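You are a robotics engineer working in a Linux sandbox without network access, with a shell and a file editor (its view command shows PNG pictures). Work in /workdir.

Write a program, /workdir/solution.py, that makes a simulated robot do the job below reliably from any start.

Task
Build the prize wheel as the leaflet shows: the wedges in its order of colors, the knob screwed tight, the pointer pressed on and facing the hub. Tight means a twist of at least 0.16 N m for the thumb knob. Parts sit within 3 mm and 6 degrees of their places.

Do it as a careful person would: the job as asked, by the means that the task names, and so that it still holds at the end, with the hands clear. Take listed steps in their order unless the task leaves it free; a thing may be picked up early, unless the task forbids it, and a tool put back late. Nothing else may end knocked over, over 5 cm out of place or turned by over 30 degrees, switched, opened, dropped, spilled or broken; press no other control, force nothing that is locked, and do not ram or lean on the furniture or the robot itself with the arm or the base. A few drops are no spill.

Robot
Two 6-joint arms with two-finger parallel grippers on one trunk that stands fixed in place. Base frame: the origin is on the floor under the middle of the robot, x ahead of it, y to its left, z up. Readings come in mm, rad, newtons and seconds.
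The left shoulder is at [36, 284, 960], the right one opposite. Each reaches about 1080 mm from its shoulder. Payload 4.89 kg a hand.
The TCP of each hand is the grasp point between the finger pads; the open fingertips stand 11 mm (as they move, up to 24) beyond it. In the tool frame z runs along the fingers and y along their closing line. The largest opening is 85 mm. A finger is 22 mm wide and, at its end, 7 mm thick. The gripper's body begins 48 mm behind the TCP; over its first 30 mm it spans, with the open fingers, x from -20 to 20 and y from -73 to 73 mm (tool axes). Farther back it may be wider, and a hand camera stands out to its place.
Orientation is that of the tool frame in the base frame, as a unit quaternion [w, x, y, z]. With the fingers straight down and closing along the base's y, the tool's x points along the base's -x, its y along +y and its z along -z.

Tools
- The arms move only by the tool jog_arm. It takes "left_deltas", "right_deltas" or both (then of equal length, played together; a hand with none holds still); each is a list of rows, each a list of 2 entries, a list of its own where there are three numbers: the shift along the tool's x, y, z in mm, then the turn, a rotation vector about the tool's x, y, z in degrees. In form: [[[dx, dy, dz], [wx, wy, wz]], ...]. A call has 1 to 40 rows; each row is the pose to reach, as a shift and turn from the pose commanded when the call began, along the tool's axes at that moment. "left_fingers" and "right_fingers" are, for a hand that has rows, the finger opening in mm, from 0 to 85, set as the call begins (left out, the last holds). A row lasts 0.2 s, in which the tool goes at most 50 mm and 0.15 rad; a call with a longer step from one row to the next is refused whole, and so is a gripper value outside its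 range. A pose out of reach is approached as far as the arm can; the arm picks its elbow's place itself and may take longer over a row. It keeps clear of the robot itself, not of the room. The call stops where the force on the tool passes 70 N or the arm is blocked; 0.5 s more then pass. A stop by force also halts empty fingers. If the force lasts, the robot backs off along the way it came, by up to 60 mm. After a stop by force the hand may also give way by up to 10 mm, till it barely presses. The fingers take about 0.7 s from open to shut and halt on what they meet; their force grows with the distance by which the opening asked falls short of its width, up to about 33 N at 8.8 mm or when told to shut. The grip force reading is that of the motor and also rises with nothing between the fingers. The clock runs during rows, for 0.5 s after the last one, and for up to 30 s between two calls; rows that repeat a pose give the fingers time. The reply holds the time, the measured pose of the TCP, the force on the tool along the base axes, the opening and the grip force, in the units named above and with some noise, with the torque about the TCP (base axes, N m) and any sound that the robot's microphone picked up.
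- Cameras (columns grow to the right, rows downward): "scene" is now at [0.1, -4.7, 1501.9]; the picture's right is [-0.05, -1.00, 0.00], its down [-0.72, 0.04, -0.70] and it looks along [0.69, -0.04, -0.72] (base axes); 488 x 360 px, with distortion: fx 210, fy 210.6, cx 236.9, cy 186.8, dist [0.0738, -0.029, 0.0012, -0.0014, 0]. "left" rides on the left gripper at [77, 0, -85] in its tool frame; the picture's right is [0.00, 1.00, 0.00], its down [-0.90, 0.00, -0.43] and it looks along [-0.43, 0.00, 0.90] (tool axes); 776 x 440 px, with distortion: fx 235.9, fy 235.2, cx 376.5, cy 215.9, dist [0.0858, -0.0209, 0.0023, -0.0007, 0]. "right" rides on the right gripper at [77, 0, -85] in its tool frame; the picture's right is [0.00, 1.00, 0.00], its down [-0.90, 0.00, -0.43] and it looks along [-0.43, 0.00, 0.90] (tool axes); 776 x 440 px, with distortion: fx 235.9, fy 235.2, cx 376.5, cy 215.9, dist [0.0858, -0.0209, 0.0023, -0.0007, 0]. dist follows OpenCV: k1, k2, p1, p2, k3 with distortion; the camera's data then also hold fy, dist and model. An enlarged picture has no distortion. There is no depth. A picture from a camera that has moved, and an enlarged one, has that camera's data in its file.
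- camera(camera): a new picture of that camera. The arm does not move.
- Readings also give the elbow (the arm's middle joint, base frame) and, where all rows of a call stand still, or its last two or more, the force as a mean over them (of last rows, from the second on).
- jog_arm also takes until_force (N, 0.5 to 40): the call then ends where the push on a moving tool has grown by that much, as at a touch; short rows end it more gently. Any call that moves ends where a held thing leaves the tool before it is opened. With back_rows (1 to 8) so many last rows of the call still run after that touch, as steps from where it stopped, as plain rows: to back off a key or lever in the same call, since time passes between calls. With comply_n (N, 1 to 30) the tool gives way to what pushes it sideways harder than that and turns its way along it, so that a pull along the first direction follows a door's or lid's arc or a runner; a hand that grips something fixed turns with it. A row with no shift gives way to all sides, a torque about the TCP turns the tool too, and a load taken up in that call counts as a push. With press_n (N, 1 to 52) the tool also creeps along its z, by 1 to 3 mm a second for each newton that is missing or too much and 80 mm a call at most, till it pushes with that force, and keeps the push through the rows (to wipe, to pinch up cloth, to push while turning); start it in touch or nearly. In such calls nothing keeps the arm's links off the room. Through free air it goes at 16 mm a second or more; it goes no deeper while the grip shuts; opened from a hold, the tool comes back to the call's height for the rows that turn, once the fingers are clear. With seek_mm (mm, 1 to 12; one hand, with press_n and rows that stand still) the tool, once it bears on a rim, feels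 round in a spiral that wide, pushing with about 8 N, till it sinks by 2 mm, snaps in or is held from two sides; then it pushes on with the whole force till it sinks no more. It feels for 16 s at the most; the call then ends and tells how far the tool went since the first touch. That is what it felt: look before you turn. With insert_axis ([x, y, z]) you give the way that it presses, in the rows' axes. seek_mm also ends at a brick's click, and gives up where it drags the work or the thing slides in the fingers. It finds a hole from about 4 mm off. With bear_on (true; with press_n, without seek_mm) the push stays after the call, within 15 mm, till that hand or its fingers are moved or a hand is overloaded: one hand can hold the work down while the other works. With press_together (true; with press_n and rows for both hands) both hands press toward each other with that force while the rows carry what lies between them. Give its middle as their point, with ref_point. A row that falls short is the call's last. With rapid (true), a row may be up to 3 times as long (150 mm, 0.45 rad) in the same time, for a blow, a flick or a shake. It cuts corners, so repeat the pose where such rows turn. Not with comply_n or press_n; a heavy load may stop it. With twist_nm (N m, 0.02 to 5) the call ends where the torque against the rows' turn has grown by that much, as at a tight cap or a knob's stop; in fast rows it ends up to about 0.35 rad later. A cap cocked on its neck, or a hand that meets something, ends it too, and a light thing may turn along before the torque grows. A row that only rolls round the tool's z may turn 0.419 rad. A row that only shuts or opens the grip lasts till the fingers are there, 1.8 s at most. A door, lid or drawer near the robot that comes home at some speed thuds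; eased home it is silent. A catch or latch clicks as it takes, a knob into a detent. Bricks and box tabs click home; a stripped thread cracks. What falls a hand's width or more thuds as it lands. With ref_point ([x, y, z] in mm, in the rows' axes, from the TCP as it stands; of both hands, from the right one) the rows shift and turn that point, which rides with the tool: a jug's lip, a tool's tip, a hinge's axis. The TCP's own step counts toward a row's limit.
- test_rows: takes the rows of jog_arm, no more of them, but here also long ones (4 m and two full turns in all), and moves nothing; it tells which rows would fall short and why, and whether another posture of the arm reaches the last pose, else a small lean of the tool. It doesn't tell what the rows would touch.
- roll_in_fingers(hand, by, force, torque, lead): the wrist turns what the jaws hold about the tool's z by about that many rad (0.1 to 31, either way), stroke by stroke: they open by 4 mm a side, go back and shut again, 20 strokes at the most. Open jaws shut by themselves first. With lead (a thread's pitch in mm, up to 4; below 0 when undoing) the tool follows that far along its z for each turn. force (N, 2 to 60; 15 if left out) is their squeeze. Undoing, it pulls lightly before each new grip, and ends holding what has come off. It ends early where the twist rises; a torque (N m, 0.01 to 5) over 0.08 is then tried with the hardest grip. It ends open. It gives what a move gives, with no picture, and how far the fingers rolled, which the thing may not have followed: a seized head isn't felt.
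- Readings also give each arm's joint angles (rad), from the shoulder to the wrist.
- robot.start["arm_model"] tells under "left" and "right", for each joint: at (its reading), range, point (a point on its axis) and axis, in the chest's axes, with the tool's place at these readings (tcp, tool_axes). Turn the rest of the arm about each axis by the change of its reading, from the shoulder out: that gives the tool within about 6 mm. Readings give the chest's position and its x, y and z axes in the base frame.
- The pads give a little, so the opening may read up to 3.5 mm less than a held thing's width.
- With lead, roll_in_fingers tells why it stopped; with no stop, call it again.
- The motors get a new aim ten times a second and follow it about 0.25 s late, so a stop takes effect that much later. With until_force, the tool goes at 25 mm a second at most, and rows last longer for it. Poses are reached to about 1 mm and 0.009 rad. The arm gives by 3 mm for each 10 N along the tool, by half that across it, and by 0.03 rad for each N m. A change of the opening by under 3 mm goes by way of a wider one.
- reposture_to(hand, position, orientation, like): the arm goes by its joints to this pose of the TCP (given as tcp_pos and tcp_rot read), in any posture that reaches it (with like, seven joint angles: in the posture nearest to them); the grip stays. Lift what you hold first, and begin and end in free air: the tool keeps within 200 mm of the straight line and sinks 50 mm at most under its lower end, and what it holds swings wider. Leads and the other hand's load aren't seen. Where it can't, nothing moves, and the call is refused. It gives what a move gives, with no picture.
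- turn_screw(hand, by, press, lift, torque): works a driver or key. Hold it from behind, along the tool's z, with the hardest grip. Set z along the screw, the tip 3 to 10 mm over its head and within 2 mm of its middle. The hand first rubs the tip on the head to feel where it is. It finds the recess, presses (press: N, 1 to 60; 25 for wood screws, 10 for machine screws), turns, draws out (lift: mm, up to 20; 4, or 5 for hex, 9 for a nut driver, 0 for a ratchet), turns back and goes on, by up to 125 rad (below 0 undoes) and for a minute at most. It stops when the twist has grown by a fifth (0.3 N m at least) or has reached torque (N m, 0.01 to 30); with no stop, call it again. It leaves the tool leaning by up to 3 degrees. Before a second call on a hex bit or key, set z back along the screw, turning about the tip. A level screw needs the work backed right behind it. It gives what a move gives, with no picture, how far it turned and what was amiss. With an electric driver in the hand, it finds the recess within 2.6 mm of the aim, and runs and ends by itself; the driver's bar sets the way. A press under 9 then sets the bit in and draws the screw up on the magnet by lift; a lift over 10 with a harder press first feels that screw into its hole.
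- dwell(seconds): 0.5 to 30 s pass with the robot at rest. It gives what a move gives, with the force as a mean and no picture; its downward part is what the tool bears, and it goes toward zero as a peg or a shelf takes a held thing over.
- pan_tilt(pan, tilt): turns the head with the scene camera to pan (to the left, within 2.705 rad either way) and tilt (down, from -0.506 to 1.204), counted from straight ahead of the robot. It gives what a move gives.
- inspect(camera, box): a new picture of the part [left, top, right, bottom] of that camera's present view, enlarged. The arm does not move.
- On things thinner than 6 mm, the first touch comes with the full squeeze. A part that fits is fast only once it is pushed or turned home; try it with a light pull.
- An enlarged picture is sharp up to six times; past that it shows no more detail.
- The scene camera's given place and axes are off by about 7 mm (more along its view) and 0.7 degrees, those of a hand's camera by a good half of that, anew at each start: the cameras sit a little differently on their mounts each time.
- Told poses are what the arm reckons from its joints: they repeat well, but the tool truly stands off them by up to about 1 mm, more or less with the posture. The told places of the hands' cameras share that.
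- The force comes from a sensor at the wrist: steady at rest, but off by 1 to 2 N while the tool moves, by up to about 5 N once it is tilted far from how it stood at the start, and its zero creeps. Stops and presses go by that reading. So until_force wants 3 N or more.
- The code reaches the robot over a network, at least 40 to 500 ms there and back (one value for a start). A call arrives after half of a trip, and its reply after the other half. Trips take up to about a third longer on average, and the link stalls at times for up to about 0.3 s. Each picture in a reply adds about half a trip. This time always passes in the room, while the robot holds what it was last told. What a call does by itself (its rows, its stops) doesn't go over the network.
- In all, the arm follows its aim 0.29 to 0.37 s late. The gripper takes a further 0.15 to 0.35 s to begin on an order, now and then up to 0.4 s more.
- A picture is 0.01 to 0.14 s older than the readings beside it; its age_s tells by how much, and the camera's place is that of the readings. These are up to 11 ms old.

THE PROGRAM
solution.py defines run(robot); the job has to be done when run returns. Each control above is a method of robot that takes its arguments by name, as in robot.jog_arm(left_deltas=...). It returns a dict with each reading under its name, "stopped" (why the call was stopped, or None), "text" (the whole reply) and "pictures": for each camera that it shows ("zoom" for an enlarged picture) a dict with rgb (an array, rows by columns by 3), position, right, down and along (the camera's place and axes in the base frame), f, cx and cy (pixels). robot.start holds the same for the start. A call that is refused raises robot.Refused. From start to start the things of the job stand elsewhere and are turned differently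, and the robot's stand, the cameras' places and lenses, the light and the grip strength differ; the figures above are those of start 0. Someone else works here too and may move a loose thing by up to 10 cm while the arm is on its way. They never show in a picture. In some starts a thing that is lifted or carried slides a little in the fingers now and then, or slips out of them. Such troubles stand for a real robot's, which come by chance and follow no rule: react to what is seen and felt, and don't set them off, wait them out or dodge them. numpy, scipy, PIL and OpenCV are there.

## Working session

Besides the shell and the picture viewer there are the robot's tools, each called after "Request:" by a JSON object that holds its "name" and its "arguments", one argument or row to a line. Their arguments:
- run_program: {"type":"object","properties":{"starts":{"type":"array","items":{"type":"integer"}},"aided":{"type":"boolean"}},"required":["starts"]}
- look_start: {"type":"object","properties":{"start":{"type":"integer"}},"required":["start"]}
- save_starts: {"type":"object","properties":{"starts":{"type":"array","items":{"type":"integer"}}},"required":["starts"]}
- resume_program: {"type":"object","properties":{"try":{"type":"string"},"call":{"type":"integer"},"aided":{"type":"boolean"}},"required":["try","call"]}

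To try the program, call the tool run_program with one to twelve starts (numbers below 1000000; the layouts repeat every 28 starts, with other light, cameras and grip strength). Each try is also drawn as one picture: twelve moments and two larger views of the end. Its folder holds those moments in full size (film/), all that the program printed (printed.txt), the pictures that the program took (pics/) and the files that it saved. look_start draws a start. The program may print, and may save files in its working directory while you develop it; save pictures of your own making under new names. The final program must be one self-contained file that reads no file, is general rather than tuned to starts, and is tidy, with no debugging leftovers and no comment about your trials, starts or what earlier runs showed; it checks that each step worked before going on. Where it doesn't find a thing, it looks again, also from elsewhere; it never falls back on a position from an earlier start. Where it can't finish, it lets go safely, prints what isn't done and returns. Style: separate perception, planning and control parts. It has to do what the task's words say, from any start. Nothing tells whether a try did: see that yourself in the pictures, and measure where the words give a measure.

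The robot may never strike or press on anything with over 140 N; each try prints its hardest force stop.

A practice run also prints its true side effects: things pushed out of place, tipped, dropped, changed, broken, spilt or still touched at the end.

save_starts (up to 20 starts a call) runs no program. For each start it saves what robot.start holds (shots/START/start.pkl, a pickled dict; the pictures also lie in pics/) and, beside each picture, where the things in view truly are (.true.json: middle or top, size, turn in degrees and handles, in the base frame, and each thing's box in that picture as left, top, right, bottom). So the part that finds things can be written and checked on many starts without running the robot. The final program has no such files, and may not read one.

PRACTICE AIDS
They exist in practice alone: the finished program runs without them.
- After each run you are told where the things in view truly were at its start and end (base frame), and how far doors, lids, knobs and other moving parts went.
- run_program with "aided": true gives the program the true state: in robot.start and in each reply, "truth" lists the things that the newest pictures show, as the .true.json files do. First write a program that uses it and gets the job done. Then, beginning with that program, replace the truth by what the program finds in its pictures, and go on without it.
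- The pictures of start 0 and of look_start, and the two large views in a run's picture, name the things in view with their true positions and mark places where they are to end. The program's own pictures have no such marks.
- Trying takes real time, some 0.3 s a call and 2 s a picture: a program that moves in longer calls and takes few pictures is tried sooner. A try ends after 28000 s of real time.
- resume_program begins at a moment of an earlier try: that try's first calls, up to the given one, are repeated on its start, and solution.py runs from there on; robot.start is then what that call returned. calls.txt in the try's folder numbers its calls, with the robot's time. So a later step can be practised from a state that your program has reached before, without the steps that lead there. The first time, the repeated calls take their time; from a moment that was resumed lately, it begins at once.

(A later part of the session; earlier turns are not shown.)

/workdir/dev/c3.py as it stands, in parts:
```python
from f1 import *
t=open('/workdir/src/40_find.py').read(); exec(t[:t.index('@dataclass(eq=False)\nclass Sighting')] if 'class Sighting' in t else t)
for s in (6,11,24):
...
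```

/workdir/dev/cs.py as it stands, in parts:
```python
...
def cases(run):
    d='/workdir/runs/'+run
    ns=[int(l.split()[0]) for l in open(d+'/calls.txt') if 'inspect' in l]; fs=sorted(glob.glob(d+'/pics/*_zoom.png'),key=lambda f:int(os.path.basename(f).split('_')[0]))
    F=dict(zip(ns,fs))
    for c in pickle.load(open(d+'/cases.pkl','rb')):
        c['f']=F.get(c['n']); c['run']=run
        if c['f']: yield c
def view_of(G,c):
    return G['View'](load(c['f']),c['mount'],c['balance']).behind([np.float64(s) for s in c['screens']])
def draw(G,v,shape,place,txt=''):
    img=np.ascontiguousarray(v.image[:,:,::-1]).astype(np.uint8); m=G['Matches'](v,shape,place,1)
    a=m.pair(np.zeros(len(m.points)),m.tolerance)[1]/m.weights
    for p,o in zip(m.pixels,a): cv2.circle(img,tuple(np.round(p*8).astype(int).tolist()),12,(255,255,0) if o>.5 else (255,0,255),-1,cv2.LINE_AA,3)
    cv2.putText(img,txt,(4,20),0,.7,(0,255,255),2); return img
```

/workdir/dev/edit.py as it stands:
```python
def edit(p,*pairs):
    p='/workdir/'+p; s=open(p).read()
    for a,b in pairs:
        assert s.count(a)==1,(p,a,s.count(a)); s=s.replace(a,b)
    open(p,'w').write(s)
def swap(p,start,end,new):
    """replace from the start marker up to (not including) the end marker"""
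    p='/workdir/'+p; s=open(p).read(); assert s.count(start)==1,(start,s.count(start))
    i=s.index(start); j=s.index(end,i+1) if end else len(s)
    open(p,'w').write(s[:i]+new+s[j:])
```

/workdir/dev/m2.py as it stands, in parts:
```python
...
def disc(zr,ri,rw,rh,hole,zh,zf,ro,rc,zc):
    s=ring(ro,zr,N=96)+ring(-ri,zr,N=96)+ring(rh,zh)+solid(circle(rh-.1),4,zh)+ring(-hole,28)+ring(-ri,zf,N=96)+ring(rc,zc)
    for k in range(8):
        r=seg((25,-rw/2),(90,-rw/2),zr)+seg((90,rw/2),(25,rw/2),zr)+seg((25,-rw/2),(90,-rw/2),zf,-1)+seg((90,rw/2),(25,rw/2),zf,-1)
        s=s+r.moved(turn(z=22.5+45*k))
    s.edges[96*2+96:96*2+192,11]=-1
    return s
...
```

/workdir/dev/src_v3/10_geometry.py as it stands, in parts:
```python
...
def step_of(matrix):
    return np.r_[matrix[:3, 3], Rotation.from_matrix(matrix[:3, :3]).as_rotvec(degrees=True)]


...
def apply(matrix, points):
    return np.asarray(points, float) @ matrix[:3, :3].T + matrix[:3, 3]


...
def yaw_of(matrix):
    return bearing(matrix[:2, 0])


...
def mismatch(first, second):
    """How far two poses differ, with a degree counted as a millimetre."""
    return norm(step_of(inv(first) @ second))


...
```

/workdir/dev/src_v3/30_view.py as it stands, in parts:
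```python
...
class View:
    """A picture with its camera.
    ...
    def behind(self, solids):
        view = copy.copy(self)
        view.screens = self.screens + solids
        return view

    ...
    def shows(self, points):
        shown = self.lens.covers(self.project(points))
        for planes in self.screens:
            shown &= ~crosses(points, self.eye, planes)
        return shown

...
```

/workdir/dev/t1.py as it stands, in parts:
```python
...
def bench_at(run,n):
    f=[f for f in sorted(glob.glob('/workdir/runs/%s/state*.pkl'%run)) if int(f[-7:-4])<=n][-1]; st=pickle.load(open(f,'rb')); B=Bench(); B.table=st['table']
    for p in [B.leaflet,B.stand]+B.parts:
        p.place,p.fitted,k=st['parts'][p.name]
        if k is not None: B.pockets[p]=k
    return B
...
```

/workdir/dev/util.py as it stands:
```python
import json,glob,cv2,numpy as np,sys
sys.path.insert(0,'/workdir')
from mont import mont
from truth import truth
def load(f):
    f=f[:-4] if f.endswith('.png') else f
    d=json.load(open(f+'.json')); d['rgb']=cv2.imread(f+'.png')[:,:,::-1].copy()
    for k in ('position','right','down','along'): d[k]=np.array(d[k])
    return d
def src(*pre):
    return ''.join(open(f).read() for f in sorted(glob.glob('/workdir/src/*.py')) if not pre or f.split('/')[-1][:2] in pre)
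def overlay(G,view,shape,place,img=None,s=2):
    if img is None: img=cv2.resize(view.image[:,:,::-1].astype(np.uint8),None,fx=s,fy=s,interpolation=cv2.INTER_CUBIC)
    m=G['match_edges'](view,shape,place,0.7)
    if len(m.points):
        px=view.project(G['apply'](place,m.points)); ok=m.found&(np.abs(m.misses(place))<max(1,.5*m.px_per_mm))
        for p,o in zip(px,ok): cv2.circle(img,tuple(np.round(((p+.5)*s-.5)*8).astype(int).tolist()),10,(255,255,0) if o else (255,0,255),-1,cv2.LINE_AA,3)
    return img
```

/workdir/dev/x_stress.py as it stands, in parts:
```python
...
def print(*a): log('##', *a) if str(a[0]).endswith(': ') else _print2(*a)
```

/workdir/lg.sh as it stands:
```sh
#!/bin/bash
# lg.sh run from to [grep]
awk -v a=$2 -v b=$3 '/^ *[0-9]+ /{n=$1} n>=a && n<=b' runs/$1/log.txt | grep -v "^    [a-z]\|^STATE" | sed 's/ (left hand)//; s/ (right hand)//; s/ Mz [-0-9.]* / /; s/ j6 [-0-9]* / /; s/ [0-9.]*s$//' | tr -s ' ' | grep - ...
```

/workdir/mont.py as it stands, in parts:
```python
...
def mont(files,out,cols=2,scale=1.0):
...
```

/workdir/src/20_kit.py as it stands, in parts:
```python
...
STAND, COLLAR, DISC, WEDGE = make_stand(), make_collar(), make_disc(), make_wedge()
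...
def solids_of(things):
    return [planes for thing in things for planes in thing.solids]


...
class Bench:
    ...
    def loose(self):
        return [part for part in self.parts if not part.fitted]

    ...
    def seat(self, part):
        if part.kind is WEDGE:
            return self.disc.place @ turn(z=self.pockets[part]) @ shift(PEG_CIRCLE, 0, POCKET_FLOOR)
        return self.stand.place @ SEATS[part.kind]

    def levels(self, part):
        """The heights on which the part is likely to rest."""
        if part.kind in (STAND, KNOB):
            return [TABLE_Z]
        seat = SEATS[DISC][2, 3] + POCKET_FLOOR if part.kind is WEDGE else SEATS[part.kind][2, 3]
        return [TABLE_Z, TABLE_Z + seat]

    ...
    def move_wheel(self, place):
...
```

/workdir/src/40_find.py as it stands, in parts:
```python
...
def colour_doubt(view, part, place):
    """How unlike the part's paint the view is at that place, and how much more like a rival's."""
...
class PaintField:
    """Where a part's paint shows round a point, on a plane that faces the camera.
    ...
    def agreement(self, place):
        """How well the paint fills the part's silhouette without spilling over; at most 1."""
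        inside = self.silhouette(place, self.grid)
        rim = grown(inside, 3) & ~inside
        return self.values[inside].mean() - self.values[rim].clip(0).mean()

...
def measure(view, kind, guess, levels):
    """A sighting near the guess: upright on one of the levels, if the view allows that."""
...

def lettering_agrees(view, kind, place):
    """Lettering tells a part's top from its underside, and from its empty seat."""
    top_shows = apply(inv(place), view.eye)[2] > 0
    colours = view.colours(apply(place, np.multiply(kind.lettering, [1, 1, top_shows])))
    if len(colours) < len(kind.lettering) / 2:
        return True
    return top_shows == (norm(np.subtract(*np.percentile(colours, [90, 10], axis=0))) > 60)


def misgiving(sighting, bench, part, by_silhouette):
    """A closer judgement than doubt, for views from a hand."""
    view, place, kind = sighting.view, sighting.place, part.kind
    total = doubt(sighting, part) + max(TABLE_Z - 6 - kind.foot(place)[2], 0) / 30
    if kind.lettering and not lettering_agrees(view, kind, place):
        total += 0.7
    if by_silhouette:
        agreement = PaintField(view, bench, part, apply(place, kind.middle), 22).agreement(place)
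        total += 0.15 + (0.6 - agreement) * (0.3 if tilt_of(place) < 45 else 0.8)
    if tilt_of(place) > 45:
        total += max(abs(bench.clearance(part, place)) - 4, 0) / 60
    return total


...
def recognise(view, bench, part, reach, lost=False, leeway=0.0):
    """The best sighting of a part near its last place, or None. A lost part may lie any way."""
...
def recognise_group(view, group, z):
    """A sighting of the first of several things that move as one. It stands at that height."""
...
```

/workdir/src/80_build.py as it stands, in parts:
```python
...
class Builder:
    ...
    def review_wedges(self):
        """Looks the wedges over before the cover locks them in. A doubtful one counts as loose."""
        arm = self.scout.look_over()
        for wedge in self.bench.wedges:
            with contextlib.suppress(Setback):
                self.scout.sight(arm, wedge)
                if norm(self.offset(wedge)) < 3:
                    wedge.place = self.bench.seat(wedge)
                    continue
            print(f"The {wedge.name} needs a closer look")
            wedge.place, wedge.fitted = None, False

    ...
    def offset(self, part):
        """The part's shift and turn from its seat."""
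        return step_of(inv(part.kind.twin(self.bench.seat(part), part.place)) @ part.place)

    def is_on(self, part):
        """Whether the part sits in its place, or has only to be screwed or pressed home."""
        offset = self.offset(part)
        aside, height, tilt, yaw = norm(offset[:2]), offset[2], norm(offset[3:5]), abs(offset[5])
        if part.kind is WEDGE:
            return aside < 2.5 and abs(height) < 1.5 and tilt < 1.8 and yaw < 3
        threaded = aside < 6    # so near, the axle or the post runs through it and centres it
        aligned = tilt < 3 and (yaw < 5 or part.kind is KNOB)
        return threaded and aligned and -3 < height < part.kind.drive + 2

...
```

```bash
cd /workdir/dev && cat cs.py | cut -c1-260; cat > t9.py <<'EOF'
from t1 import *
import json
def picture(run,n):
    d=json.load(open('/workdir/runs/%s/pics/%03d_zoom.json'%(run,n))); d['rgb']=cv2.imread('/workdir/runs/%s/pics/%03d_zoom.png'%(run,n))[:,:,::-1]; return d
def case(run,dev,ngroup,ns,side):
    st=pickle.load(open(sorted(glob.glob('/workdir/runs/%s/state*.pkl'%dev))[-4],'rb')); B=bench_at(dev,st['n']); e=st['eyes'][side]
    V=lambda n: View(picture(run,n),e['mount'],e['balance'])
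    for _ in range(2):
        s=recognise_group(V(ngroup),B.wheel,770); B.move_wheel(s.place)
    print('group',s.support,yaw_of(s.place))
    p=[w for w in B.wedges if 'black' in w.name][0]
    for n,reach,lost in ns:
        p.place=B.seat(p); p.fitted=not lost
        v=V(n).behind(solids_of(t for t in B.assembly if t is not p))
        m=measure(v,p.kind,p.place,B.levels(p)); r=recognise(v,B,p,reach,lost,9)
        for x in (m,r):
            print(n,step_of(inv(B.seat(p))@x.place).round(1),'sup %.2f col %.2f mis %.2f let %s agr %.2f'%(x.support,colour_doubt(v,p,x.place),misgiving(x,B,p,lost),lettering_agrees(v,p.kind,x.place),PaintField(v,B,p,apply(x.place,p.kind.middle),22).agreement(x.place)))
        out.append(draw(G,v,p.kind.shape,r.place,str(n)))
out=[]
if __name__=='__main__':
    case('021_start2819','023_start2819',288,[(294,15,False),(298,110,True),(300,35,True),(302,110,True),(373,110,True),(375,35,True),(379,110,True)],'left')
    mont(out,'/tmp/m.png',2,1)
EOF
python3 t9.py
```

```text
from util import *
import pickle,os,re,time
np.set_printoptions(precision=1,suppress=True,linewidth=200)
def cases(run):
    d='/workdir/runs/'+run
    ns=[int(l.split()[0]) for l in open(d+'/calls.txt') if 'inspect' in l]; fs=sorted(glob.glob(d+'/pics/*_zoom.png'),key=lambda f:int(os.path.basename(f).split('_')[0]))
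    F=dict(zip(ns,fs))
    for c in pickle.load(open(d+'/cases.pkl','rb')):
        c['f']=F.get(c['n']); c['run']=run
        if c['f']: yield c
def view_of(G,c):
    return G['View'](load(c['f']),c['mount'],c['balance']).behind([np.float64(s) for s in c['screens']])
def draw(G,v,shape,place,txt=''):
    img=np.ascontiguousarray(v.image[:,:,::-1]).astype(np.uint8); m=G['Matches'](v,shape,place,1)
    a=m.pair(np.zeros(len(m.points)),m.tolerance)[1]/m.weights
    for p,o in zip(m.pixels,a): cv2.circle(img,tuple(np.round(p*8).astype(int).tolist()),12,(255,255,0) if o>.5 else (255,0,255),-1,cv2.LINE_AA,3)
    cv2.putText(img,txt,(4,20),0,.7,(0,255,255),2); return img
group 0.6656570978161642 -93.6027228726793
294 [ 0.6  0.2 -2.9  0.5 -1.   0.2] sup 0.88 col 0.28 mis -0.50 let True agr -0.11
294 [ 0.6  0.2 -2.9  0.5 -1.   0.2] sup 0.88 col 0.28 mis -0.50 let True agr -0.11
298 [ 0.8 -1.2 -0.1  0.1 -0.   0. ] sup 0.80 col 0.04 mis -0.29 let True agr -0.12
298 [ 0.8 -1.2 -0.   0.1  0.  -0. ] sup 0.80 col 0.04 mis -0.30 let True agr -0.12
300 [-0.7 -1.1 -0.2  0.1 -0.  -0. ] sup 0.77 col 0.03 mis -0.28 let True agr -0.09
300 [-0.7 -1.1 -0.2  0.1 -0.  -0. ] sup 0.77 col 0.03 mis -0.28 let True agr -0.09
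302 [ 0.2 -1.3 -0.   0.1 -0.  -0.1] sup 0.76 col 0.07 mis -0.23 let True agr -0.12
302 [ 0.1 -1.2  0.   0.1 -0.1  0. ] sup 0.78 col 0.07 mis -0.24 let True agr -0.12
373 [-0.1 -1.3  0.1  0.1 -0.   0.5] sup 0.73 col 0.04 mis -0.23 let True agr -0.11
373 [-0.1 -1.3  0.1  0.1 -0.   0.5] sup 0.73 col 0.04 mis -0.23 let True agr -0.11
375 [ 0.1  0.2 -0.3  0.   0.1  0.3] sup 0.73 col 0.07 mis -0.19 let True agr -0.12
375 [ 3.8 -8.  16.   1.   1.4  0.7] sup 0.75 col 0.06 mis -0.20 let True agr -0.22
379 [-0.5 -1.   0.9  2.1 -1.9  0.4] sup 0.79 col 0.06 mis -0.27 let True agr -0.13
379 [-0.5 -1.   0.7  2.3 -1.8  0.5] sup 0.79 col 0.06 mis -0.27 let True agr -0.13
```

```bash
cd /workdir && grep -n -A4 "^def mismatch\|^def apart" src/10_geometry.py; cd dev && python3 - <<'EOF'
from edit import *
edit('src/20_kit.py',
('''    def levels(self, part):
''','''    def in_pocket(self, part, place):
        return part.kind is WEDGE and self.disc.fitted and mismatch(place, self.seat(part)) < 7

    def levels(self, part):
'''))
edit('src/40_find.py',
('''    if by_silhouette:
''','''    if by_silhouette and not bench.in_pocket(part, place):
'''))
edit('src/80_build.py',
('''                if norm(self.offset(wedge)) < 3:
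''','''                if self.is_on(wedge) or norm(self.offset(wedge)) < 3:
'''),
('aside < 2.5 and abs(height) < 1.5 and tilt','aside < 2.5 and -4 < height < 1.5 and tilt'))
EOF
python3 t9.py; for s in 2801 2809; do ls ../runs/019_start$s/pics | grep zoom.png | sed 's/_zoom.png//' | awk '{n=$1+0; if (n==p+1) c++; else {if (c>=8) print s, p, "next", n; c=0; s=n}; p=n}'; done
```

```text
84:def apart(first, second):
85-    """Level distance between two poses."""
86-    return norm(first[:2, 3] - second[:2, 3])
87-
88-
--
93:def mismatch(first, second):
94-    """How far two poses differ, with a degree counted as a millimetre."""
95-    return norm(step_of(inv(first) @ second))
96-
97-
group 0.6656570978161642 -93.6027228726793
294 [ 0.6  0.2 -2.9  0.5 -1.   0.2] sup 0.88 col 0.28 mis -0.50 let True agr -0.11
294 [ 0.6  0.2 -2.9  0.5 -1.   0.2] sup 0.88 col 0.28 mis -0.50 let True agr -0.11
298 [ 0.8 -1.2 -0.1  0.1 -0.   0. ] sup 0.80 col 0.04 mis -0.66 let True agr -0.12
298 [ 0.8 -1.2 -0.   0.1  0.  -0. ] sup 0.80 col 0.04 mis -0.66 let True agr -0.12
300 [-0.7 -1.1 -0.2  0.1 -0.  -0. ] sup 0.77 col 0.03 mis -0.63 let True agr -0.09
300 [-0.7 -1.1 -0.2  0.1 -0.  -0. ] sup 0.77 col 0.03 mis -0.63 let True agr -0.09
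302 [ 0.2 -1.3 -0.   0.1 -0.  -0.1] sup 0.76 col 0.07 mis -0.59 let True agr -0.12
302 [ 0.1 -1.2  0.   0.1 -0.1  0. ] sup 0.78 col 0.07 mis -0.60 let True agr -0.12
373 [-0.1 -1.3  0.1  0.1 -0.   0.5] sup 0.73 col 0.04 mis -0.59 let True agr -0.11
373 [-0.1 -1.3  0.1  0.1 -0.   0.5] sup 0.73 col 0.04 mis -0.59 let True agr -0.11
375 [ 0.1  0.2 -0.3  0.   0.1  0.3] sup 0.73 col 0.07 mis -0.56 let True agr -0.12
375 [ 0.1  0.1 -0.3  0.   0.1  0.3] sup 0.73 col 0.07 mis -0.56 let True agr -0.12
379 [-0.5 -1.   0.9  2.1 -1.9  0.4] sup 0.79 col 0.06 mis -0.63 let True agr -0.13
379 [-0.5 -1.   0.7  2.3 -1.8  0.5] sup 0.79 col 0.06 mis -0.64 let True agr -0.13
311 320 next 323
270 279 next 281
```

```bash
cd /workdir/dev && nproc && cat > t10.py <<'EOF'
"""empty pockets must not be taken for seated wedges"""
from t1 import *
from multiprocessing import Pool
def one(run):
    rows=[]
    for c in cases(run):
        if c['what']=='load' or c['n']<60: continue
        if c['what']=='group' and c['group'][0][0] not in('disc','stand'): continue
        if c['what']=='sight' and not (c['args'][1] is True): continue
        try: B=bench_at(run,c['n'])
        except IndexError: continue
        if not B.disc.fitted or B.cover.fitted: continue
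        if c['what']=='group' and c['group'][0][0]=='disc': B.move_wheel(c['group'][0][1])
        v=view_of(G,c)
        for p in B.wedges:
            if p.fitted or p.name[:3] not in('whi','bla') : continue
            if p is B.loose[0] and c['what']=='group' : continue
            s=B.seat(p)
            if v.shows(apply(s,p.kind.plan.points)).mean()<.4: continue
            p.place=s; m=measure(v,p.kind,s,B.levels(p))
            rows.append((misgiving(m,B,p,True),m.support,run,c['n'],p.name,B.in_pocket(p,m.place),lettering_agrees(v,p.kind,m.place),v.shows(apply(m.place,p.kind.lettering)).mean(),c['what']))
    return rows
if __name__=='__main__':
    runs=[os.path.basename(os.path.dirname(f)) for f in sorted(glob.glob('/workdir/runs/0[12][378]*/cases.pkl')) if '013' not in f]
    rows=sorted(sum(Pool(4).map(one,runs),[]))
    print(len(runs),len(rows))
    for r in rows[:25]: print('%.2f sup %.2f'%r[:2],*r[2:])
EOF
OMP_NUM_THREADS=1 timeout 560 python3 t10.py
```

```text
2
20 497
-0.77 sup 0.92 017_start55 183 black wedge True True 0.20238095238095238 group
-0.76 sup 0.89 017_start46 167 black wedge True True 0.4107142857142857 group
-0.74 sup 0.87 017_start44 103 black wedge True True 0.43452380952380953 group
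-0.73 sup 0.84 018_start86 281 black wedge True True 1.0 sight
-0.72 sup 0.87 017_start55 192 black wedge True True 0.23214285714285715 group
-0.72 sup 0.85 017_start44 112 black wedge True True 0.47023809523809523 group
-0.72 sup 0.83 018_start86 279 black wedge True True 1.0 group
-0.70 sup 0.84 017_start55 186 black wedge True True 0.22023809523809523 group
-0.69 sup 0.81 018_start86 283 black wedge True True 1.0 sight
-0.69 sup 0.83 017_start55 180 black wedge True True 0.0 group
-0.69 sup 0.84 023_start2815 140 black wedge True True 0.30952380952380953 group
-0.68 sup 0.83 017_start46 176 black wedge True True 0.43452380952380953 group
-0.67 sup 0.80 018_start88 206 black wedge True True 0.0 group
-0.65 sup 0.81 023_start2816 99 black wedge True True 0.4107142857142857 group
-0.64 sup 0.76 018_start86 278 black wedge True True 1.0 group
-0.64 sup 0.81 023_start2801 168 black wedge True True 0.42857142857142855 group
-0.63 sup 0.78 018_start55 143 black wedge True True 0.4166666666666667 group
-0.61 sup 0.89 017_start54 144 white wedge True True 0.10714285714285714 group
-0.61 sup 0.77 018_start86 154 black wedge True True 0.4226190476190476 group
-0.61 sup 0.79 023_start2816 126 white wedge True True 0.0 group
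-0.60 sup 0.74 017_start49 233 black wedge True True 0.041666666666666664 group
-0.60 sup 0.77 023_start2801 159 black wedge True True 0.35714285714285715 group
-0.59 sup 0.81 018_start86 195 white wedge True True 0.0 group
-0.59 sup 0.75 023_start2815 149 black wedge True True 0.32142857142857145 group
-0.58 sup 0.84 018_start91 162 white wedge True True 0.35119047619047616 group
```

```bash
cd /workdir/dev && python3 - <<'EOF'
from edit import *
edit('src/40_find.py',
('def lettering_agrees(view, kind, place):','def lettering_agrees(view, kind, place, must_show=False):'),
('''    if len(colours) < len(kind.lettering) / 2:
        return True
''','''    if len(colours) < len(kind.lettering) / 2:
        return not must_show
'''),
('''def misgiving(sighting, bench, part, by_silhouette):
    """A closer judgement than doubt, for views from a hand."""
''','''def misgiving(sighting, bench, part, strict):
    """A closer judgement than doubt, for views from a hand.

    A strict one also goes by the silhouette, or, for a wedge in its pocket, by the lettering.
    """
'''),
('''    if kind.lettering and not lettering_agrees(view, kind, place):
        total += 0.7
    if by_silhouette and not bench.in_pocket(part, place):
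''','''    in_pocket = bench.in_pocket(part, place)
    if kind.lettering and not lettering_agrees(view, kind, place, strict and in_pocket):
        total += 0.7
    if strict and not in_pocket:
'''))
EOF
OMP_NUM_THREADS=1 timeout 560 python3 t10.py; grep -n "DROP black\|Fitted: black" ../runs/018_start86/log.txt; cd ..; W=220 ./lg.sh 018_start86 278 284 sight
```

```text
20 497
-0.73 sup 0.84 018_start86 281 black wedge True True 1.0 sight
-0.72 sup 0.83 018_start86 279 black wedge True True 1.0 group
-0.69 sup 0.81 018_start86 283 black wedge True True 1.0 sight
-0.64 sup 0.76 018_start86 278 black wedge True True 1.0 group
-0.50 sup 0.96 018_start86 186 white wedge False True 1.0 sight
-0.45 sup 0.92 018_start86 181 white wedge False True 1.0 group
-0.44 sup 0.92 018_start86 184 white wedge False True 1.0 sight
-0.41 sup 0.88 018_start86 182 white wedge False True 1.0 group
-0.40 sup 0.83 018_start91 218 black wedge False True 0.0 group
-0.39 sup 0.82 017_start54 199 black wedge False True 0.0 group
-0.37 sup 0.83 017_start46 232 black wedge False True 0.0 group
-0.36 sup 0.79 018_start94 218 black wedge False True 0.0 group
-0.35 sup 0.85 018_start86 292 black wedge False True 0.0 group
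-0.35 sup 0.81 023_start2813 194 black wedge False True 0.041666666666666664 group
-0.34 sup 0.88 017_start49 95 black wedge False True 0.2857142857142857 group
-0.32 sup 0.80 023_start2801 216 black wedge False True 0.09523809523809523 group
-0.32 sup 0.83 023_start2816 93 black wedge False True 0.26785714285714285 group
-0.26 sup 0.62 018_start94 221 black wedge False True 1.0 group
-0.22 sup 0.72 018_start55 123 white wedge False True 0.0 sight
-0.21 sup 0.82 017_start55 161 white wedge False True 0.0 group
-0.07 sup 0.92 017_start55 183 black wedge True True 0.20238095238095238 group
-0.06 sup 0.89 017_start46 167 black wedge True True 0.4107142857142857 group
-0.04 sup 0.90 018_start86 101 black wedge True False 1.0 sight
-0.04 sup 0.87 017_start44 103 black wedge True True 0.43452380952380953 group
-0.02 sup 0.87 017_start55 192 black wedge True True 0.23214285714285715 group
405:## DROP black wedge from 74 went 4 z 36 tilt 4
446:## Fitted: black wedge
281 sight black wedge [ 757.3 -164.8 776. ] y-96.8 t0.0 sup 0.84 col 0.01 mis -0.41 moved [ 3.6 2.5 -37.9 0.2 0.2 0.7] free [-0.7 0.8 0.1] 0.86 err [ 0.1 2.8 -0. 0. -0. 1.2] tilt 4
283 sight black wedge [ 757.5 -164.6 777.6] y-97.9 t3.7 sup 0.86 col 0.02 mis -0.44 moved [-0.2 0.2 1.6 1.7 -3.3 -1. ] free [ 0.1 0. -0.2] 0.86 err [-0.1 2.9 1.6 1.8 -3.2 0.2] tilt 4
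```

```bash
cd /workdir && W=200 ./lg.sh 023_start2809 140 172; echo; grep "group stand" runs/023_start2809/log.txt | tr -s ' ' | cut -c1-60; cat src/60_plan.py
```

```text
 140 332s l n20 [ 380.1 379.4 1171.4] F [-0.2 -0.5 -0.1] g 27.6 0.1 
 141 338s r n22 [ 925.7 -370.2 815.8] F [-1.3 -1. -0.8] g 27.6 0.1 
142 sight blue wedge [ 930.7 -360.3 740. ] y-8.1 t0.1 sup 0.93 col 0.03 mis -0.80 moved [-1.5 1.6 -0. -0.1 -0. -0.2] free [-0. -0.8 -0.4] 0.93 err [-0.5 0. -0. -0.1 -0. -0.1] tilt 0
 143 339s r n3 until=10.0 [ 924.6 -368.8 797.9] F [-0.2 0.2 -1.4] g 27.6 0.0 
 144 341s r n6 until=5.0 [ 925. -368.5 775.2] F [-0.6 -0.7 -0.7] g 27.6 0.0 
 left 0.2
 145 343s r n1 fingers=0.0 [ 925. -368.5 775.1] F [-0.9 -0.7 -0.8] g 12.0 42.3 
 146 344s r n3 until=10.0 [ 925. -368.4 787.3] F [-0.7 -0.9 -2.3] g 12.0 41.7 
 147 350s r n27 [977.7 68.6 849.3] F [-0.8 -1.1 -1.2] g 11.7 41.3 
148 load [ 2. 0.5 2.4 5.3 -3.3 -4.2] sup 0.89
149 group disc [899.2 79.9 770.2] y-91.4 t0.1 sup 0.77 moved [-0.7 0.8] -0.2 err [ 0.1 -0.8 0.2 -0.1 0. -0.4] tilt 0
## Trouble with the blue wedge: there is no clear way for the hand
is_on blue wedge False [ 2.2 0.4 40.6 5.7 -3.5 -4. ]
 150 357s r n23 [ 970.8 -251.7 789.5] F [-0.9 -0.1 -1.5] g 11.7 41.6 
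 151 359s r n9 until=5.0 [ 971.5 -251.3 779.6] F [-0.9 -0.7 -0.5] g 11.7 41.4 row 7: TOUCH
 left 5.7
 152 360s r n1 fingers=28.0 [ 971.4 -251.2 779.6] F [-0.7 -0.3 -1. ] g 27.6 0.0 
 153 363s r n4 until=10.0 [ 960.8 -274.1 810.7] F [-0.6 -0.3 -1.5] g 27.6 0.1 
 154 364s r n3 until=10.0 [ 960.9 -273.9 831.3] F [-0.6 -1. -2.1] g 27.6 0.0 
155 sight blue wedge [ 974.9 -244.2 740. ] y-0.7 t0.0 sup 0.91 col 0.03 mis -0.78 moved [-0.6 0.5 -5.7 0.2 0. -0.6] free [-0.5 1.5 0.2] 0.93 err [ 0.4 0.3 -0. -0. 0. 0.3] tilt 0
 156 370s r n20 [ 379.5 -382.6 1168.6] F [ 0.8 -0.2 -0.7] g 27.6 0.1 
 157 371s r n3 until=10.0 [ 379.6 -379.4 1170.8] F [ 0.3 0. -0.1] g 27.6 0.1 
survey 21.7s missing []
 161 397s l n19 fingers=85.0 [886.4 83.1 891.2] F [-0.2 -0.3 0.3] g 85.2 0.1 
 162 399s l n3 until=10.0 [887.2 84.8 890.2] F [-0.2 -0.4 0. ] g 85.2 0.1 
163 group stand [900.5 78.9 739.8] y-89.9 t0.0 sup 0.85 moved [ 1.4 -1. ] 0.0 err [ 1.1 0.5 -0.2 -0. 0. 0.1] tilt 0
164 group disc [899.8 79. 770.1] y-91.2 t0.1 sup 0.79 moved [-0.7 0.1] 0.2 err [ 1. -0.2 0.1 0.1 -0. -0.2] tilt 0
 165 404s l n19 [ 380.8 379.2 1170.8] F [-0.1 -0.3 -0.1] g 85.2 0.0 
 166 408s r n18 fingers=85.0 [ 934.6 -246. 940.4] F [-0.5 0. -0.7] g 85.2 0.0 
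 167 409s r n3 until=10.0 [ 935.7 -247.9 941.7] F [0.4 1.1 0.1] g 85.2 0.0 
168 sight blue wedge [ 975.9 -243.5 740.1] y-0.7 t0.1 sup 0.82 col 0.04 mis -0.62 moved [-0.5 1.3 0.1 0.1 -0. -0.5] free [ 0.4 1.3 -0.7] 0.84 err [ 1.4 1. 0.1 0.1 -0. 0.3] tilt 0
 169 423s r n7 [ 944.3 -244.4 832.5] F [ 0.4 0. -0.1] g 85.2 0.1 
170 sight blue wedge [ 975.9 -243. 739.6] y-0.7 t0.0 sup 0.94 col 0.03 mis -0.77 moved [-0. 0.5 -0.5 -0.1 0. 0.1] free [-0.3 -0.1 -0.2] 0.94 err [ 1.4 1.5 -0.4 -0. 0. 0.3] tilt 0
plan blue wedge right lean -45 head -120 cost 86 [982.8 77.2 776.2] y-1.2 t0.1
 171 432s r n22 fingers=28.0 [ 970.8 -251.4 815.3] F [-1. -0.5 -1.6] g 27.9 0.1 
172 sight blue wedge [ 974.8 -244. 740. ] y-0.6 t0.1 sup 0.92 col 0.02 mis -0.80 moved [-1.1 -1.1 0.4 -0.1 0.1 0. ] free [-0.3 0.1 1.4] 0.94 err [ 0.3 0.4 0. -0.1 0.1 0.4] tilt 0

52 group stand [900.6 78.9 739.9] y-90.0 t0.0 sup 0.93 moved
65 group stand [900.5 78.9 739.8] y-89.9 t0.0 sup 0.92 moved
68 group stand [900.6 78.8 739.9] y-90.0 t0.1 sup 0.92 moved
74 group stand [900.5 78.8 739.8] y-90.0 t0.0 sup 0.90 moved
116 group stand [900.7 78.9 739.7] y-89.9 t0.0 sup 0.85 move
163 group stand [900.5 78.9 739.8] y-89.9 t0.0 sup 0.85 move
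320 group stand [900.3 79. 739.9] y-90.0 t0.0 sup 0.85 moved
521 group stand [904.4 76.9 739.8] y-90.7 t0.1 sup 0.99 move
524 group stand [904.5 77.1 739.8] y-90.6 t0.1 sup 0.99 move
527 group stand [904.7 76.6 739.9] y-90.7 t0.1 sup 0.77 move
535 group stand [904.4 76.8 739.9] y-90.7 t0.0 sup 0.81 move
548 group stand [904.9 80. 739.8] y-90.9 t0.1 sup 0.94 moved
# ======================================================================
# Planning
# ======================================================================

SIDES = {"left": 1, "right": -1}
ARM_BASE = np.array([60.0, 420.0, 960.0])
ARM_SPAN, WRIST_OFFSET, WRIST_LINK, HAND_LENGTH = 812.0, 134.0, 100.0, 242.0
ROLL_LIMIT = 172.0
WIDE_OPEN = 85
CEILING = TABLE_Z + 140     # an arm must be able to lift its tool so high over any grasp
LEANS = np.arange(-50, 46, 5)
STOPOVER_COST = 50
STRIDE, CARRY_STRIDE, CLIMB = 40.0, 20.0, 28.0      # mm in one row


class Setback(Exception):
    """A step did not work out."""


def base_of(side):
    return ARM_BASE * [1, SIDES[side], 1]


def tool_pose(position, heading=0.0, lean=0.0):
    """Fingers down with the camera behind them, then tipped so that they point ahead by lean."""
    return shift(*position) @ turn(z=heading) @ turn(y=180 - lean)


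def rest_pose(side):
    return tool_pose([380, 380 * SIDES[side], 1170])


def points_down(tools):
    return tools[..., 2, 2] < -0.15


def fingertip(gap):
    """How far the fingertips stand beyond the TCP at this opening."""
    return np.sqrt(57.15 ** 2 - (gap / 2 - 5.4) ** 2) - 32.85


def posture(side, tools):
    """For tool poses: the forearm's end, the stretch to spare and the last joint's angle."""
    along = tools[..., :3, 2]
    wrist = tools[..., :3, 3] - HAND_LENGTH * along - base_of(side)
    swing = np.arcsin(WRIST_OFFSET / np.maximum(norm(wrist[..., :2], axis=-1), WRIST_OFFSET))
    pan = np.arctan2(wrist[..., 1], wrist[..., 0]) + SIDES[side] * swing
    across = np.stack([-np.sin(pan), np.cos(pan), np.zeros_like(pan)], axis=-1)
    link = unit(np.cross(along, across))
    forearm = wrist - WRIST_LINK * link + SIDES[side] * WRIST_OFFSET * across
    ahead = -tools[..., :3, 0]
    roll = np.arctan2((np.cross(link, ahead) * along).sum(-1), (link * ahead).sum(-1))
    return base_of(side) + forearm, ARM_SPAN - norm(forearm, axis=-1), np.degrees(roll)


def within_reach(bench, side, tools, margin=0.0):
    """For tool poses: whether the arm gets there, with its links off the wall and the table."""
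    forearm, spare, roll = posture(side, tools)
    leeways = [spare, ROLL_LIMIT - np.abs(roll)]
    if bench.table is not None:
        leeways += [bench.left_edge - np.maximum(forearm[..., 1] + 10, tools[..., 1, 3] + 40),
                    np.maximum(forearm[..., 2] - TABLE_Z - 110, -bench.inset(forearm) - 80)]
    return np.min(leeways, axis=0) > margin


def hand_balls(gap):
    """Balls (x, y, z, radius) in the tool frame that cover a hand opened by this much."""
    tip = fingertip(gap)
    finger = [[x, gap / 2 + 4, tip - back, 4] for x in (-7, 0, 7) for back in (4, 10)]
    finger += [[x, gap / 2 + 8, tip - back, 8] for x in (-4, 4) for back in (20, 30)]
    finger += [[0, gap / 2 + 16, tip - 46, 15], [0, gap / 2 + 16, tip - 64, 19], [0, 45, -68, 22]]
    body = [[0, 0, -100, 42], [0, 0, -150, 48], [0, 0, -230, 65],
            [50, 0, -112, 26], [84, 0, -100, 34]]
    return np.vstack([finger, np.multiply(finger, [1, -1, 1, 1]), body])


def hand_solids(gap, tool):
    """The parts of a hand that stand in its camera's view."""
    half, tip = gap / 2, fingertip(gap)
    finger = np.array([[0, -40], [18, -40], [14, -17], [9, 0], [0, 0]]) + [half, tip]
    links = np.array([[3, -80], [72, -72], [half + 24, tip - 42], [half + 3, tip - 38]])
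    jaw = (solid(finger, -12, 12) + solid(links, -20, 20)).moved(turn(y=90) @ turn(z=90))
    palm = solid(rectangle(74, 60), -120, -68)
    return (jaw + jaw.moved(turn(z=180)) + palm).moved(tool).solids


def load_balls(kind, hold):
    """Points in the tool frame, as balls, that cover a held part."""
    points = np.vstack([kind.corners * [scale, scale, 1] for scale in (1, 0.6, 0.2)])
    return np.c_[apply(hold, points), np.ones(len(points))]


def keeps_clear(tools, balls, things, margin):
    """For tool poses: whether the balls miss the table, and the things by a margin sideways."""
    centres = np.einsum("nij,kj->nki", tools[:, :3, :3], balls[:, :3]) + tools[:, None, :3, 3]
    radii = np.broadcast_to(balls[:, 3], centres.shape[:2])
    touch = centres[..., 2] < TABLE_Z + radii - 1.5
    for thing in things:
        corners, extra = thing.corners, (radii + margin)[..., None]
        near = ((centres > corners.min(0) - extra) & (centres < corners.max(0) + extra)).all(-1)
        for planes in thing.solids:
            walls = margin * (np.abs(planes[:, 2]) < 0.9)
            outside = (centres[near] @ planes[:, :3].T + planes[:, 3] - walls).max(1)
            touch[near] |= outside < radii[near]
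    return ~touch.any(1)


def opening_for(width):
    return min(width + 16, WIDE_OPEN)


def hover_for(kind):
    """How far over a grasp the hand stops to look."""
    return kind.height - kind.tip_height + 25


@functools.cache
def grasps_of(kind):
    """Tool poses in the part's frame, by lean and heading."""
    def grasp(lean, heading):
        angle = np.radians(lean)
        pad_height = kind.tip_height + 10 * np.cos(angle) + 11 * abs(np.sin(angle))
        return tool_pose([0, 0, pad_height], heading, lean) @ shift(z=10 - fingertip(kind.width))

    return np.array([[grasp(lean, heading) for heading in kind.grips] for lean in LEANS])


def grasps_for(pinch):
    """Shallow grasps from all round in the part's frame, and their costs for being off centre."""
    options = list(itertools.product((0, 180), range(-180, 180, 5), (-6, 0, 6)))
    back = 5 - fingertip(pinch.width)
    grasps = [pinch.frame @ tool_pose([0, 0, 0], heading, lean) @ shift(x=aside, z=back)
              for heading, lean, aside in options]
    return np.array(grasps), 4 * np.abs(options)[:, 2]


def lean_costs(tools):
    lean = np.degrees(np.arccos(-tools[..., 2, 2].clip(-1, 1)))
    grazing_view = np.degrees(np.arcsin(-tools[..., 2, 0].clip(-1, 1))) - 20
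    return lean / 2 + 2.5 * (lean - 50).clip(0) + 2 * grazing_view.clip(0)


def grasp_costs(bench, part, tools, width):
    """For each arm: how awkward it is to grip the part with the tool in each of these poses."""
    lifted = tools.copy()
    lifted[..., 2, 3] = CEILING
    able = {side: within_reach(bench, side, tools, 5) & within_reach(bench, side, lifted, 5)
            & points_down(tools) for side in SIDES}
    common, either = lean_costs(tools), able["left"] | able["right"]
    for count, failed in enumerate(part.letdowns):
        change = tools - failed
        common += 10 * count * ((norm(change[..., :3, :3], axis=(-2, -1)) < 0.7)
                                & (norm(change[..., :2, 3], axis=-1) < 40))
    balls = np.vstack([hand_balls(width), hand_balls(opening_for(width))])
    for margin, penalty in ((14, 4), (7, 12), (2, np.inf)):
        clear = keeps_clear(tools[either], balls, bench.all_but(part), margin)
        common[either] += np.where(clear, 0, penalty)
    costs = {}
    for side in SIDES:
        _, spare, roll = posture(side, lifted)
        cost = common + np.abs(roll) / 60 + (25 - spare).clip(0) / 5
        costs[side] = np.where(able[side], cost, np.inf)
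    return costs


def costs_at(bench, part, place):
    """The costs of the usual grasps of the part at a place, by arm, lean and heading."""
    costs = grasp_costs(bench, part, place @ grasps_of(part.kind), part.kind.width)
    return np.array(list(costs.values()))


@dataclass
class Move:
    """One arm carries a part to a goal in one grasp."""
    side: str
    grasp: np.ndarray
    width: float
    goal: np.ndarray = None
    cost: float = 0.0


def cheapest(moves, complaint):
    best = min(moves, key=lambda move: move.cost, default=None)
    if best is None or not np.isfinite(best.cost):
        raise Setback(complaint)
    return best


def best_move(kind, pick_costs, goal, goal_costs):
    """The cheapest grasp that serves at both ends; the goal may turn by the part's symmetry."""
    grips = np.array(kind.grips)
    twist = grips - grips[:, None]
    alike = np.abs(wrap(twist, kind.period or 1)) < 0.1
    total = np.where(alike, pick_costs[..., None] + goal_costs[..., None, :], np.inf)
    arm, lean, pick, put = np.unravel_index(total.argmin(), total.shape)
    return Move(list(SIDES)[arm], grasps_of(kind)[lean, pick], kind.width,
                goal @ turn(z=twist[pick, put]), total.min())


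def stopovers(bench, part, count):
    """Poses on the table, within easy reach, where the part has room whichever way it is turned."""
    room = max(part.kind.radius + 12, opening_for(part.kind.width) / 2 + 25)
    spots = bench.grid(15, part.kind.radius / 2 + 70)
    for thing in bench.all_but(part):
        outline = cv2.convexHull(np.float32(thing.corners[:, :2]))
        spots = spots[[cv2.pointPolygonTest(outline, spot, True) < -room for spot in spots]]
    handy, stops = [bench.table[0] - TABLE_SIZE[0] / 2, part.place[1, 3] / 3], []
    while len(spots) and len(stops) < count:
        stops.append(spots[norm(spots - handy, axis=1).argmin()])
        spots = spots[norm(spots - stops[-1], axis=1) > 70]
    return np.array([upright(*spot, TABLE_Z, yaw) for spot in stops for yaw in range(0, 360, 30)])


def plan_move(bench, part):
    """The move to the part's seat or, where no grasp does well for that, to a stopover."""
    kind, seat = part.kind, bench.seat(part)
    pick_costs, seat_costs = (costs_at(bench, part, place) for place in (part.place, seat))
    if kind is WEDGE:      # a hand that faces the hub hides the wheel from its camera
        seat_costs += (np.abs(WEDGE.grips) / 50) ** 4
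    moves = []
    if tilt_of(part.place) < 50:
        moves.append(best_move(kind, pick_costs, seat, seat_costs))
        for stop in stopovers(bench, part, 6) if moves[0].cost > STOPOVER_COST else ():
            stop_costs = costs_at(bench, part, stop)
            moves.append(best_move(kind, pick_costs, stop, stop_costs))
            moves[-1].cost += STOPOVER_COST + best_move(kind, stop_costs, seat, seat_costs).cost
    if not any(np.isfinite(move.cost) for move in moves):
        moves = rescue_moves(bench, part)
    return cheapest(moves, "no grasp gets it to its seat")


def rescue_moves(bench, part):
    """Moves that bring a toppled part nearer to standing, or at least into the open."""
    moves = []
    for pinch in part.kind.pinches:
        grasps, extras = grasps_for(pinch)
        tools = part.place @ grasps
        fits = keeps_clear(tools, hand_balls(pinch.width + 6), [part], 0)
        for side, costs in grasp_costs(bench, part, tools, pinch.width).items():
            moves += [Move(side, grasps[k], pinch.width, cost=costs[k] + extras[k])
                      for k in np.flatnonzero(fits & np.isfinite(costs))]
    moves.sort(key=lambda move: move.cost + lean_costs(move.grasp))
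    stops = stopovers(bench, part, 6)
    return [plan_landing(bench, part, move, stops) for move in moves[:50]]


def plan_landing(bench, part, move, stops):
    """The move with a goal on one of the stops, as upright as its grasp allows.

    A part that has to lie is turned with its top to the robot, for the next grasp.
    """
    for tilt, stances in itertools.groupby([pose(), *part.kind.stances], tilt_of):
        goals = [stops @ raised(stance, -part.kind.foot(stance)[2])
                 for stance in stances if points_down(stance @ move.grasp)]
        goals = np.reshape(goals, (-1, 4, 4))
        costs = grasp_costs(bench, part, goals @ move.grasp, move.width)[move.side]
        costs += 10 * tilt + 100 * goals[:, 0, 2] + norm(goals - part.place, axis=(1, 2)) / 20
        if np.isfinite(costs).any():
            return replace(move, goal=goals[costs.argmin()], cost=move.cost + costs.min())
    return replace(move, cost=np.inf)


def plan_stroke(bench, knob):
    """The grasp from which an arm can turn the knob farthest clockwise."""
    strokes = []
    for side, by_lean in zip(SIDES, costs_at(bench, knob, knob.place)):
        for grasps, costs in zip(grasps_of(KNOB), by_lean):
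            clockwise = np.argsort(posture(side, knob.place @ grasps)[2])
            for able, run in itertools.groupby(clockwise, np.isfinite(costs).take):
                first, *rest = run
                if able and rest:
                    angle = SECTOR * len(rest)
                    goal, cost = knob.place @ turn(z=-angle), costs[rest].max() - angle / 5
                    strokes.append(Move(side, grasps[first], KNOB.width, goal, cost))
    return cheapest(strokes, "no arm can turn it")


def plan_lookout(bench, side, point, distance, swivel=0, lean=0):
    """A pose that points the hand at a point from a distance, leaning more if it must."""
    point = np.minimum(point, [np.inf, bench.left_edge - 160, np.inf])
    heading, balls = bearing(point - base_of(side)), hand_balls(WIDE_OPEN)
    for back, more in itertools.product((0, 40, 80, 160), range(0, 55 - lean, 5)):
        tool = tool_pose(point, heading, lean + more) @ shift(z=-distance - back) @ turn(z=swivel)
        tools = np.array([raised(tool, height) for height in (-15, 0, 40)])
        clear = keeps_clear(tools, balls, bench.all_but(), 30)
        if clear.all() and within_reach(bench, side, tools, 5).all():
            return tool
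    raise Setback("no hand can look there")


def glide(side, start, end, stride=STRIDE):
    """Tool poses from start to end, one for each row; the hand turns the way its wrist allows."""
    def coordinates(tool):
        axis = np.cross(-UP, tool[:3, 2])
        tip = unit(axis) * np.degrees(np.arctan2(norm(axis), -tool[2, 2]))
        heading = bearing(-(turn(*-tip) @ tool)[:2, 0])
        roll = posture(side, tool)[2]
        return np.r_[tool[:3, 3], tip, wrap(heading + roll) - roll]

    first = coordinates(start)
    change = coordinates(end) - first
    rows = max(norm(change[:3]) / stride, norm(change[3:]) / np.clip(stride / 4, 5, 7), 0.1)
    pace = np.r_[0.5, np.ones(int(np.ceil(rows)) - 1), 0.5]
    return [shift(*at[:3]) @ turn(*at[3:6]) @ tool_pose([0, 0, 0], at[6])
            for at in first + np.outer(np.cumsum(pace) / pace.sum(), change)]


def helix(tool, axis, angle, stride):
    """Tool poses that follow a knob through a clockwise angle on its thread."""
    angles = np.linspace(0, angle, int(np.ceil(abs(angle) / stride)) + 1)[1:]
    return [axis @ upright(0, 0, -THREAD_PITCH * at / 360, -at) @ inv(axis) @ tool for at in angles]


def lifted_clear(tools, balls, things, margin):
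    """The tool poses, each raised as far as it takes for the steps between them to be clear."""
    tools, rows = tools.copy(), np.arange(len(tools))
    heights = tools[:, 2, 3]
    while True:
        heights[:] = (heights - CLIMB * np.abs(rows - rows[:, None])).max(1)
        steps = np.vstack([tools[:-1], (tools[:-1] + tools[1:]) / 2, tools[1:]])
        clear = keeps_clear(raised(steps, -min(margin, 12)), balls, things, margin)
        blocked = np.flatnonzero(~clear.reshape(3, -1).all(0))
        if not len(blocked):
            return tools
        floors = np.minimum(heights[blocked], heights[blocked + 1]) + 4
        for ends in (blocked, blocked + 1):
            heights[ends] = np.maximum(heights[ends], floors)


def plan_route(bench, side, start, end, balls, load=None):
    """Tool poses that lead over the things on the table to the end. A load goes slowly and low."""
    stride = CARRY_STRIDE if load else STRIDE
    for margin, retreat in itertools.product((25, 10, 2), (0, 60, 150, 300)):
        tools = [start] + glide(side, start, end, stride)
        if retreat:
            middle = tools[len(tools) // 2]
            middle = shift(*retreat * unit((base_of(side) - middle[:3, 3])[:2])) @ middle
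            tools = [start] + glide(side, start, middle, stride) + glide(side, middle, end, stride)
        tools = np.array(tools)
        if load:
            tools[:, 2, 3] = min(start[2, 3], end[2, 3])
        tools = lifted_clear(tools, balls, bench.all_but(load), margin)
        if within_reach(bench, side, tools[1:]).all():
            up, *crossing = tools
            rise = glide(side, start, up, stride) if up[2, 3] > start[2, 3] + 1 else []
            sink = glide(side, tools[-1], end, stride) if tools[-1, 2, 3] > end[2, 3] + 1 else []
            return rise + crossing + sink + [end]
    raise Setback("there is no clear way for the hand")
```

```bash
cd /workdir && W=150 ./lg.sh 023_start2809 365 512 "plan|sight|group|##|twist|TOUCH" | head -70
```

```text
365 group disc [900.2 79.3 769.8] y-96.3 t0.1 sup 0.61 moved [-0.3 0. ] -0.1 err [ 0.7 0.3 -0.2 0.1 0. -0.3] tilt 0
plan knob left lean 5 head 68 cost -13 [900.5 79.1 811.7] y-134.5 t0.5
367 sight knob [900.5 79.3 811.7] y-44.6 t0.3 sup 0.89 col 0.02 mis -0.77 moved [-0.1 0.2 -0.1 -0.2 0.7 -0.2] free [ 0. -0. 0.1] 0.89 err [ 0.9 -0.1 -
 371 781s l n8 rapid=True twist=0.1 [899.6 80.7 846.6] F [-4.9 0.4 0.6] g 31.5 18.0 
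 375 788s l n8 rapid=True twist=0.1 [899.4 80.6 846.1] F [-4.2 2.5 0.7] g 31.5 18.7 
 379 796s l n8 rapid=True twist=0.1 [899.6 80.1 845.9] F [-4.2 3.1 0.5] g 31.5 19.1 
 383 804s l n8 rapid=True twist=0.1 [899.7 80.4 845.4] F [-5.1 2. 0.9] g 32.1 17.0 
 387 813s l n8 rapid=True twist=0.1 [899.7 80.5 845.1] F [-4.2 2.4 1. ] g 32.1 18.1 
 391 821s l n8 rapid=True twist=0.1 [899.6 80.4 844.6] F [-4.1 2.6 1.1] g 32.1 18.2 
 395 829s l n8 rapid=True twist=0.1 [899.7 80.1 844.4] F [-4.1 2.6 0.8] g 32.1 18.3 
 399 838s l n8 rapid=True twist=0.1 [899.8 80. 844.3] F [-1.2 2.9 1.4] g 32.1 18.2 
 403 846s l n8 rapid=True twist=0.1 [899.4 80.8 843.8] F [-4.1 2.1 1. ] g 32.1 18.0 
 407 855s l n8 rapid=True twist=0.1 [899.8 80.1 843.1] F [-5.1 2.6 0.6] g 32.1 18.1 
 411 863s l n8 rapid=True twist=0.1 [899.6 80.5 843.3] F [-5.2 2.2 1.4] g 32.1 19.0 
 415 872s l n8 rapid=True twist=0.1 [899.5 80.1 842.8] F [-5. 3. 0.6] g 32.1 18.7 
 419 880s l n8 rapid=True twist=0.1 [899.8 80.1 842.6] F [-4.1 2. 1.8] g 32.1 18.3 
 423 888s l n8 rapid=True twist=0.1 [899.6 80.2 842.2] F [-4.4 3.5 1.8] g 32.1 17.3 
 427 897s l n8 rapid=True twist=0.1 [899.8 80. 842.2] F [-1.5 2.8 1. ] g 31.5 18.9 
 431 905s l n8 rapid=True twist=0.1 [899.5 80.3 841.9] F [-1.5 3.1 1.3] g 31.5 19.4 
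 435 914s l n8 rapid=True twist=0.1 [899.7 80.3 841.2] F [-4.3 3. 0. ] g 31.5 17.5 
 439 922s l n8 rapid=True twist=0.1 [899.6 80.6 841.4] F [-4. 2.3 2. ] g 31.5 18.1 
 443 931s l n8 rapid=True twist=0.1 [899.8 80. 840.9] F [-4.8 3.2 0.8] g 31.5 18.3 
446 sight knob [900.4 78.6 806.1] y32.5 t0.4 sup 0.88 col 0.04 mis -0.74 moved [ -3. 3.2 3.9 -1. 1.6 -13.8] free [0.1 0.2 0.4] 0.89 err [-0.3 -1.4 0.1
plan knob left lean 10 head 22 cost -20 [900.4 78.6 806.1] y-102.5 t0.4
448 sight knob [900.4 79. 805.9] y32.7 t0.5 sup 0.90 col 0.03 mis -0.77 moved [ 0.2 0.4 -0.2 0.2 0.1 0.2] free [-0. 0. 0.] 0.90 err [-0.2 -1. -0.1 0.2
473 sight knob [901.4 78.5 805.6] y-12.5 t0.7 sup 0.89 col 0.04 mis -0.75 moved [ 1.1 -1. -0.6 -0.9 0.2 -0.3] free [ 0. -0.2 -0.1] 0.89 err [ 0.5 -0.4
474 group disc [901.3 78.4 769.8] y-96.5 t0.1 sup 0.68 moved [ 1.1 -0.8] -0.2 err [ 0.5 0.4 -0.2 0. -0.1 0.5] tilt 0
## The knob took a twist of 0.05 N m
plan knob left lean 10 head 68 cost -20 [901.4 78.5 805.6] y-147.5 t0.7
476 sight knob [901.4 78.3 806. ] y-12.2 t0.6 sup 0.90 col 0.03 mis -0.77 moved [ 0. -0.2 0.3 -0.3 -0.3 0.3] free [ 0. -0. -0.] 0.90 err [ 0.6 -0.6 -0
 480 993s l n12 rapid=True twist=0.1 [900.6 81.6 841. ] F [-4. 5.6 0.4] g 32.1 19.4 
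 484 1004s l n12 rapid=True twist=0.1 [900.6 82.2 841.5] F [-4.4 7.6 1.7] g 31.5 15.6 
 488 1015s l n12 rapid=True twist=0.1 [902. 80. 838.6] F [-1. -1.4 1.2] g 31.5 15.8 row 12: the torque grew by the amount asked
491 sight knob [904.3 77. 804.8] y-24.9 t0.4 sup 0.88 col 0.04 mis -0.74 moved [-2. -1.5 0.3 -0.5 1. 4.5] free [0. 0.1 0.2] 0.87 err [ 0.7 -0.8 -0.2 -
plan knob left lean 10 head 68 cost -17 [904.3 77. 804.8] y-159.9 t0.4
493 sight knob [904.1 77.4 804.2] y-24.2 t0.5 sup 0.91 col 0.03 mis -0.78 moved [-0.3 0.4 -0.7 -0.1 0.1 0.8] free [ 0.3 -0.1 -0.1] 0.89 err [ 0.4 -0.5
509 sight knob [904.6 77.3 804. ] y-45.4 t0.5 sup 0.90 col 0.03 mis -0.77 moved [ 0.6 0.3 -0.3 0.3 0.2 0.9] free [ 0.1 -0. 0. ] 0.88 err [ 1. -0.1 -1.
510 group disc [904.3 77.2 769.6] y-97.0 t0.1 sup 0.70 moved [ 3. -1.3] -0.5 err [ 0.8 0.4 -0.4 0. -0.1 0. ] tilt 0
## The knob took a twist of 0.49 N m
## Fitted: knob
plan pointer left lean -35 head -180 cost 41 [904.4 -46.9 759.8] y-90.0 t0.1
```

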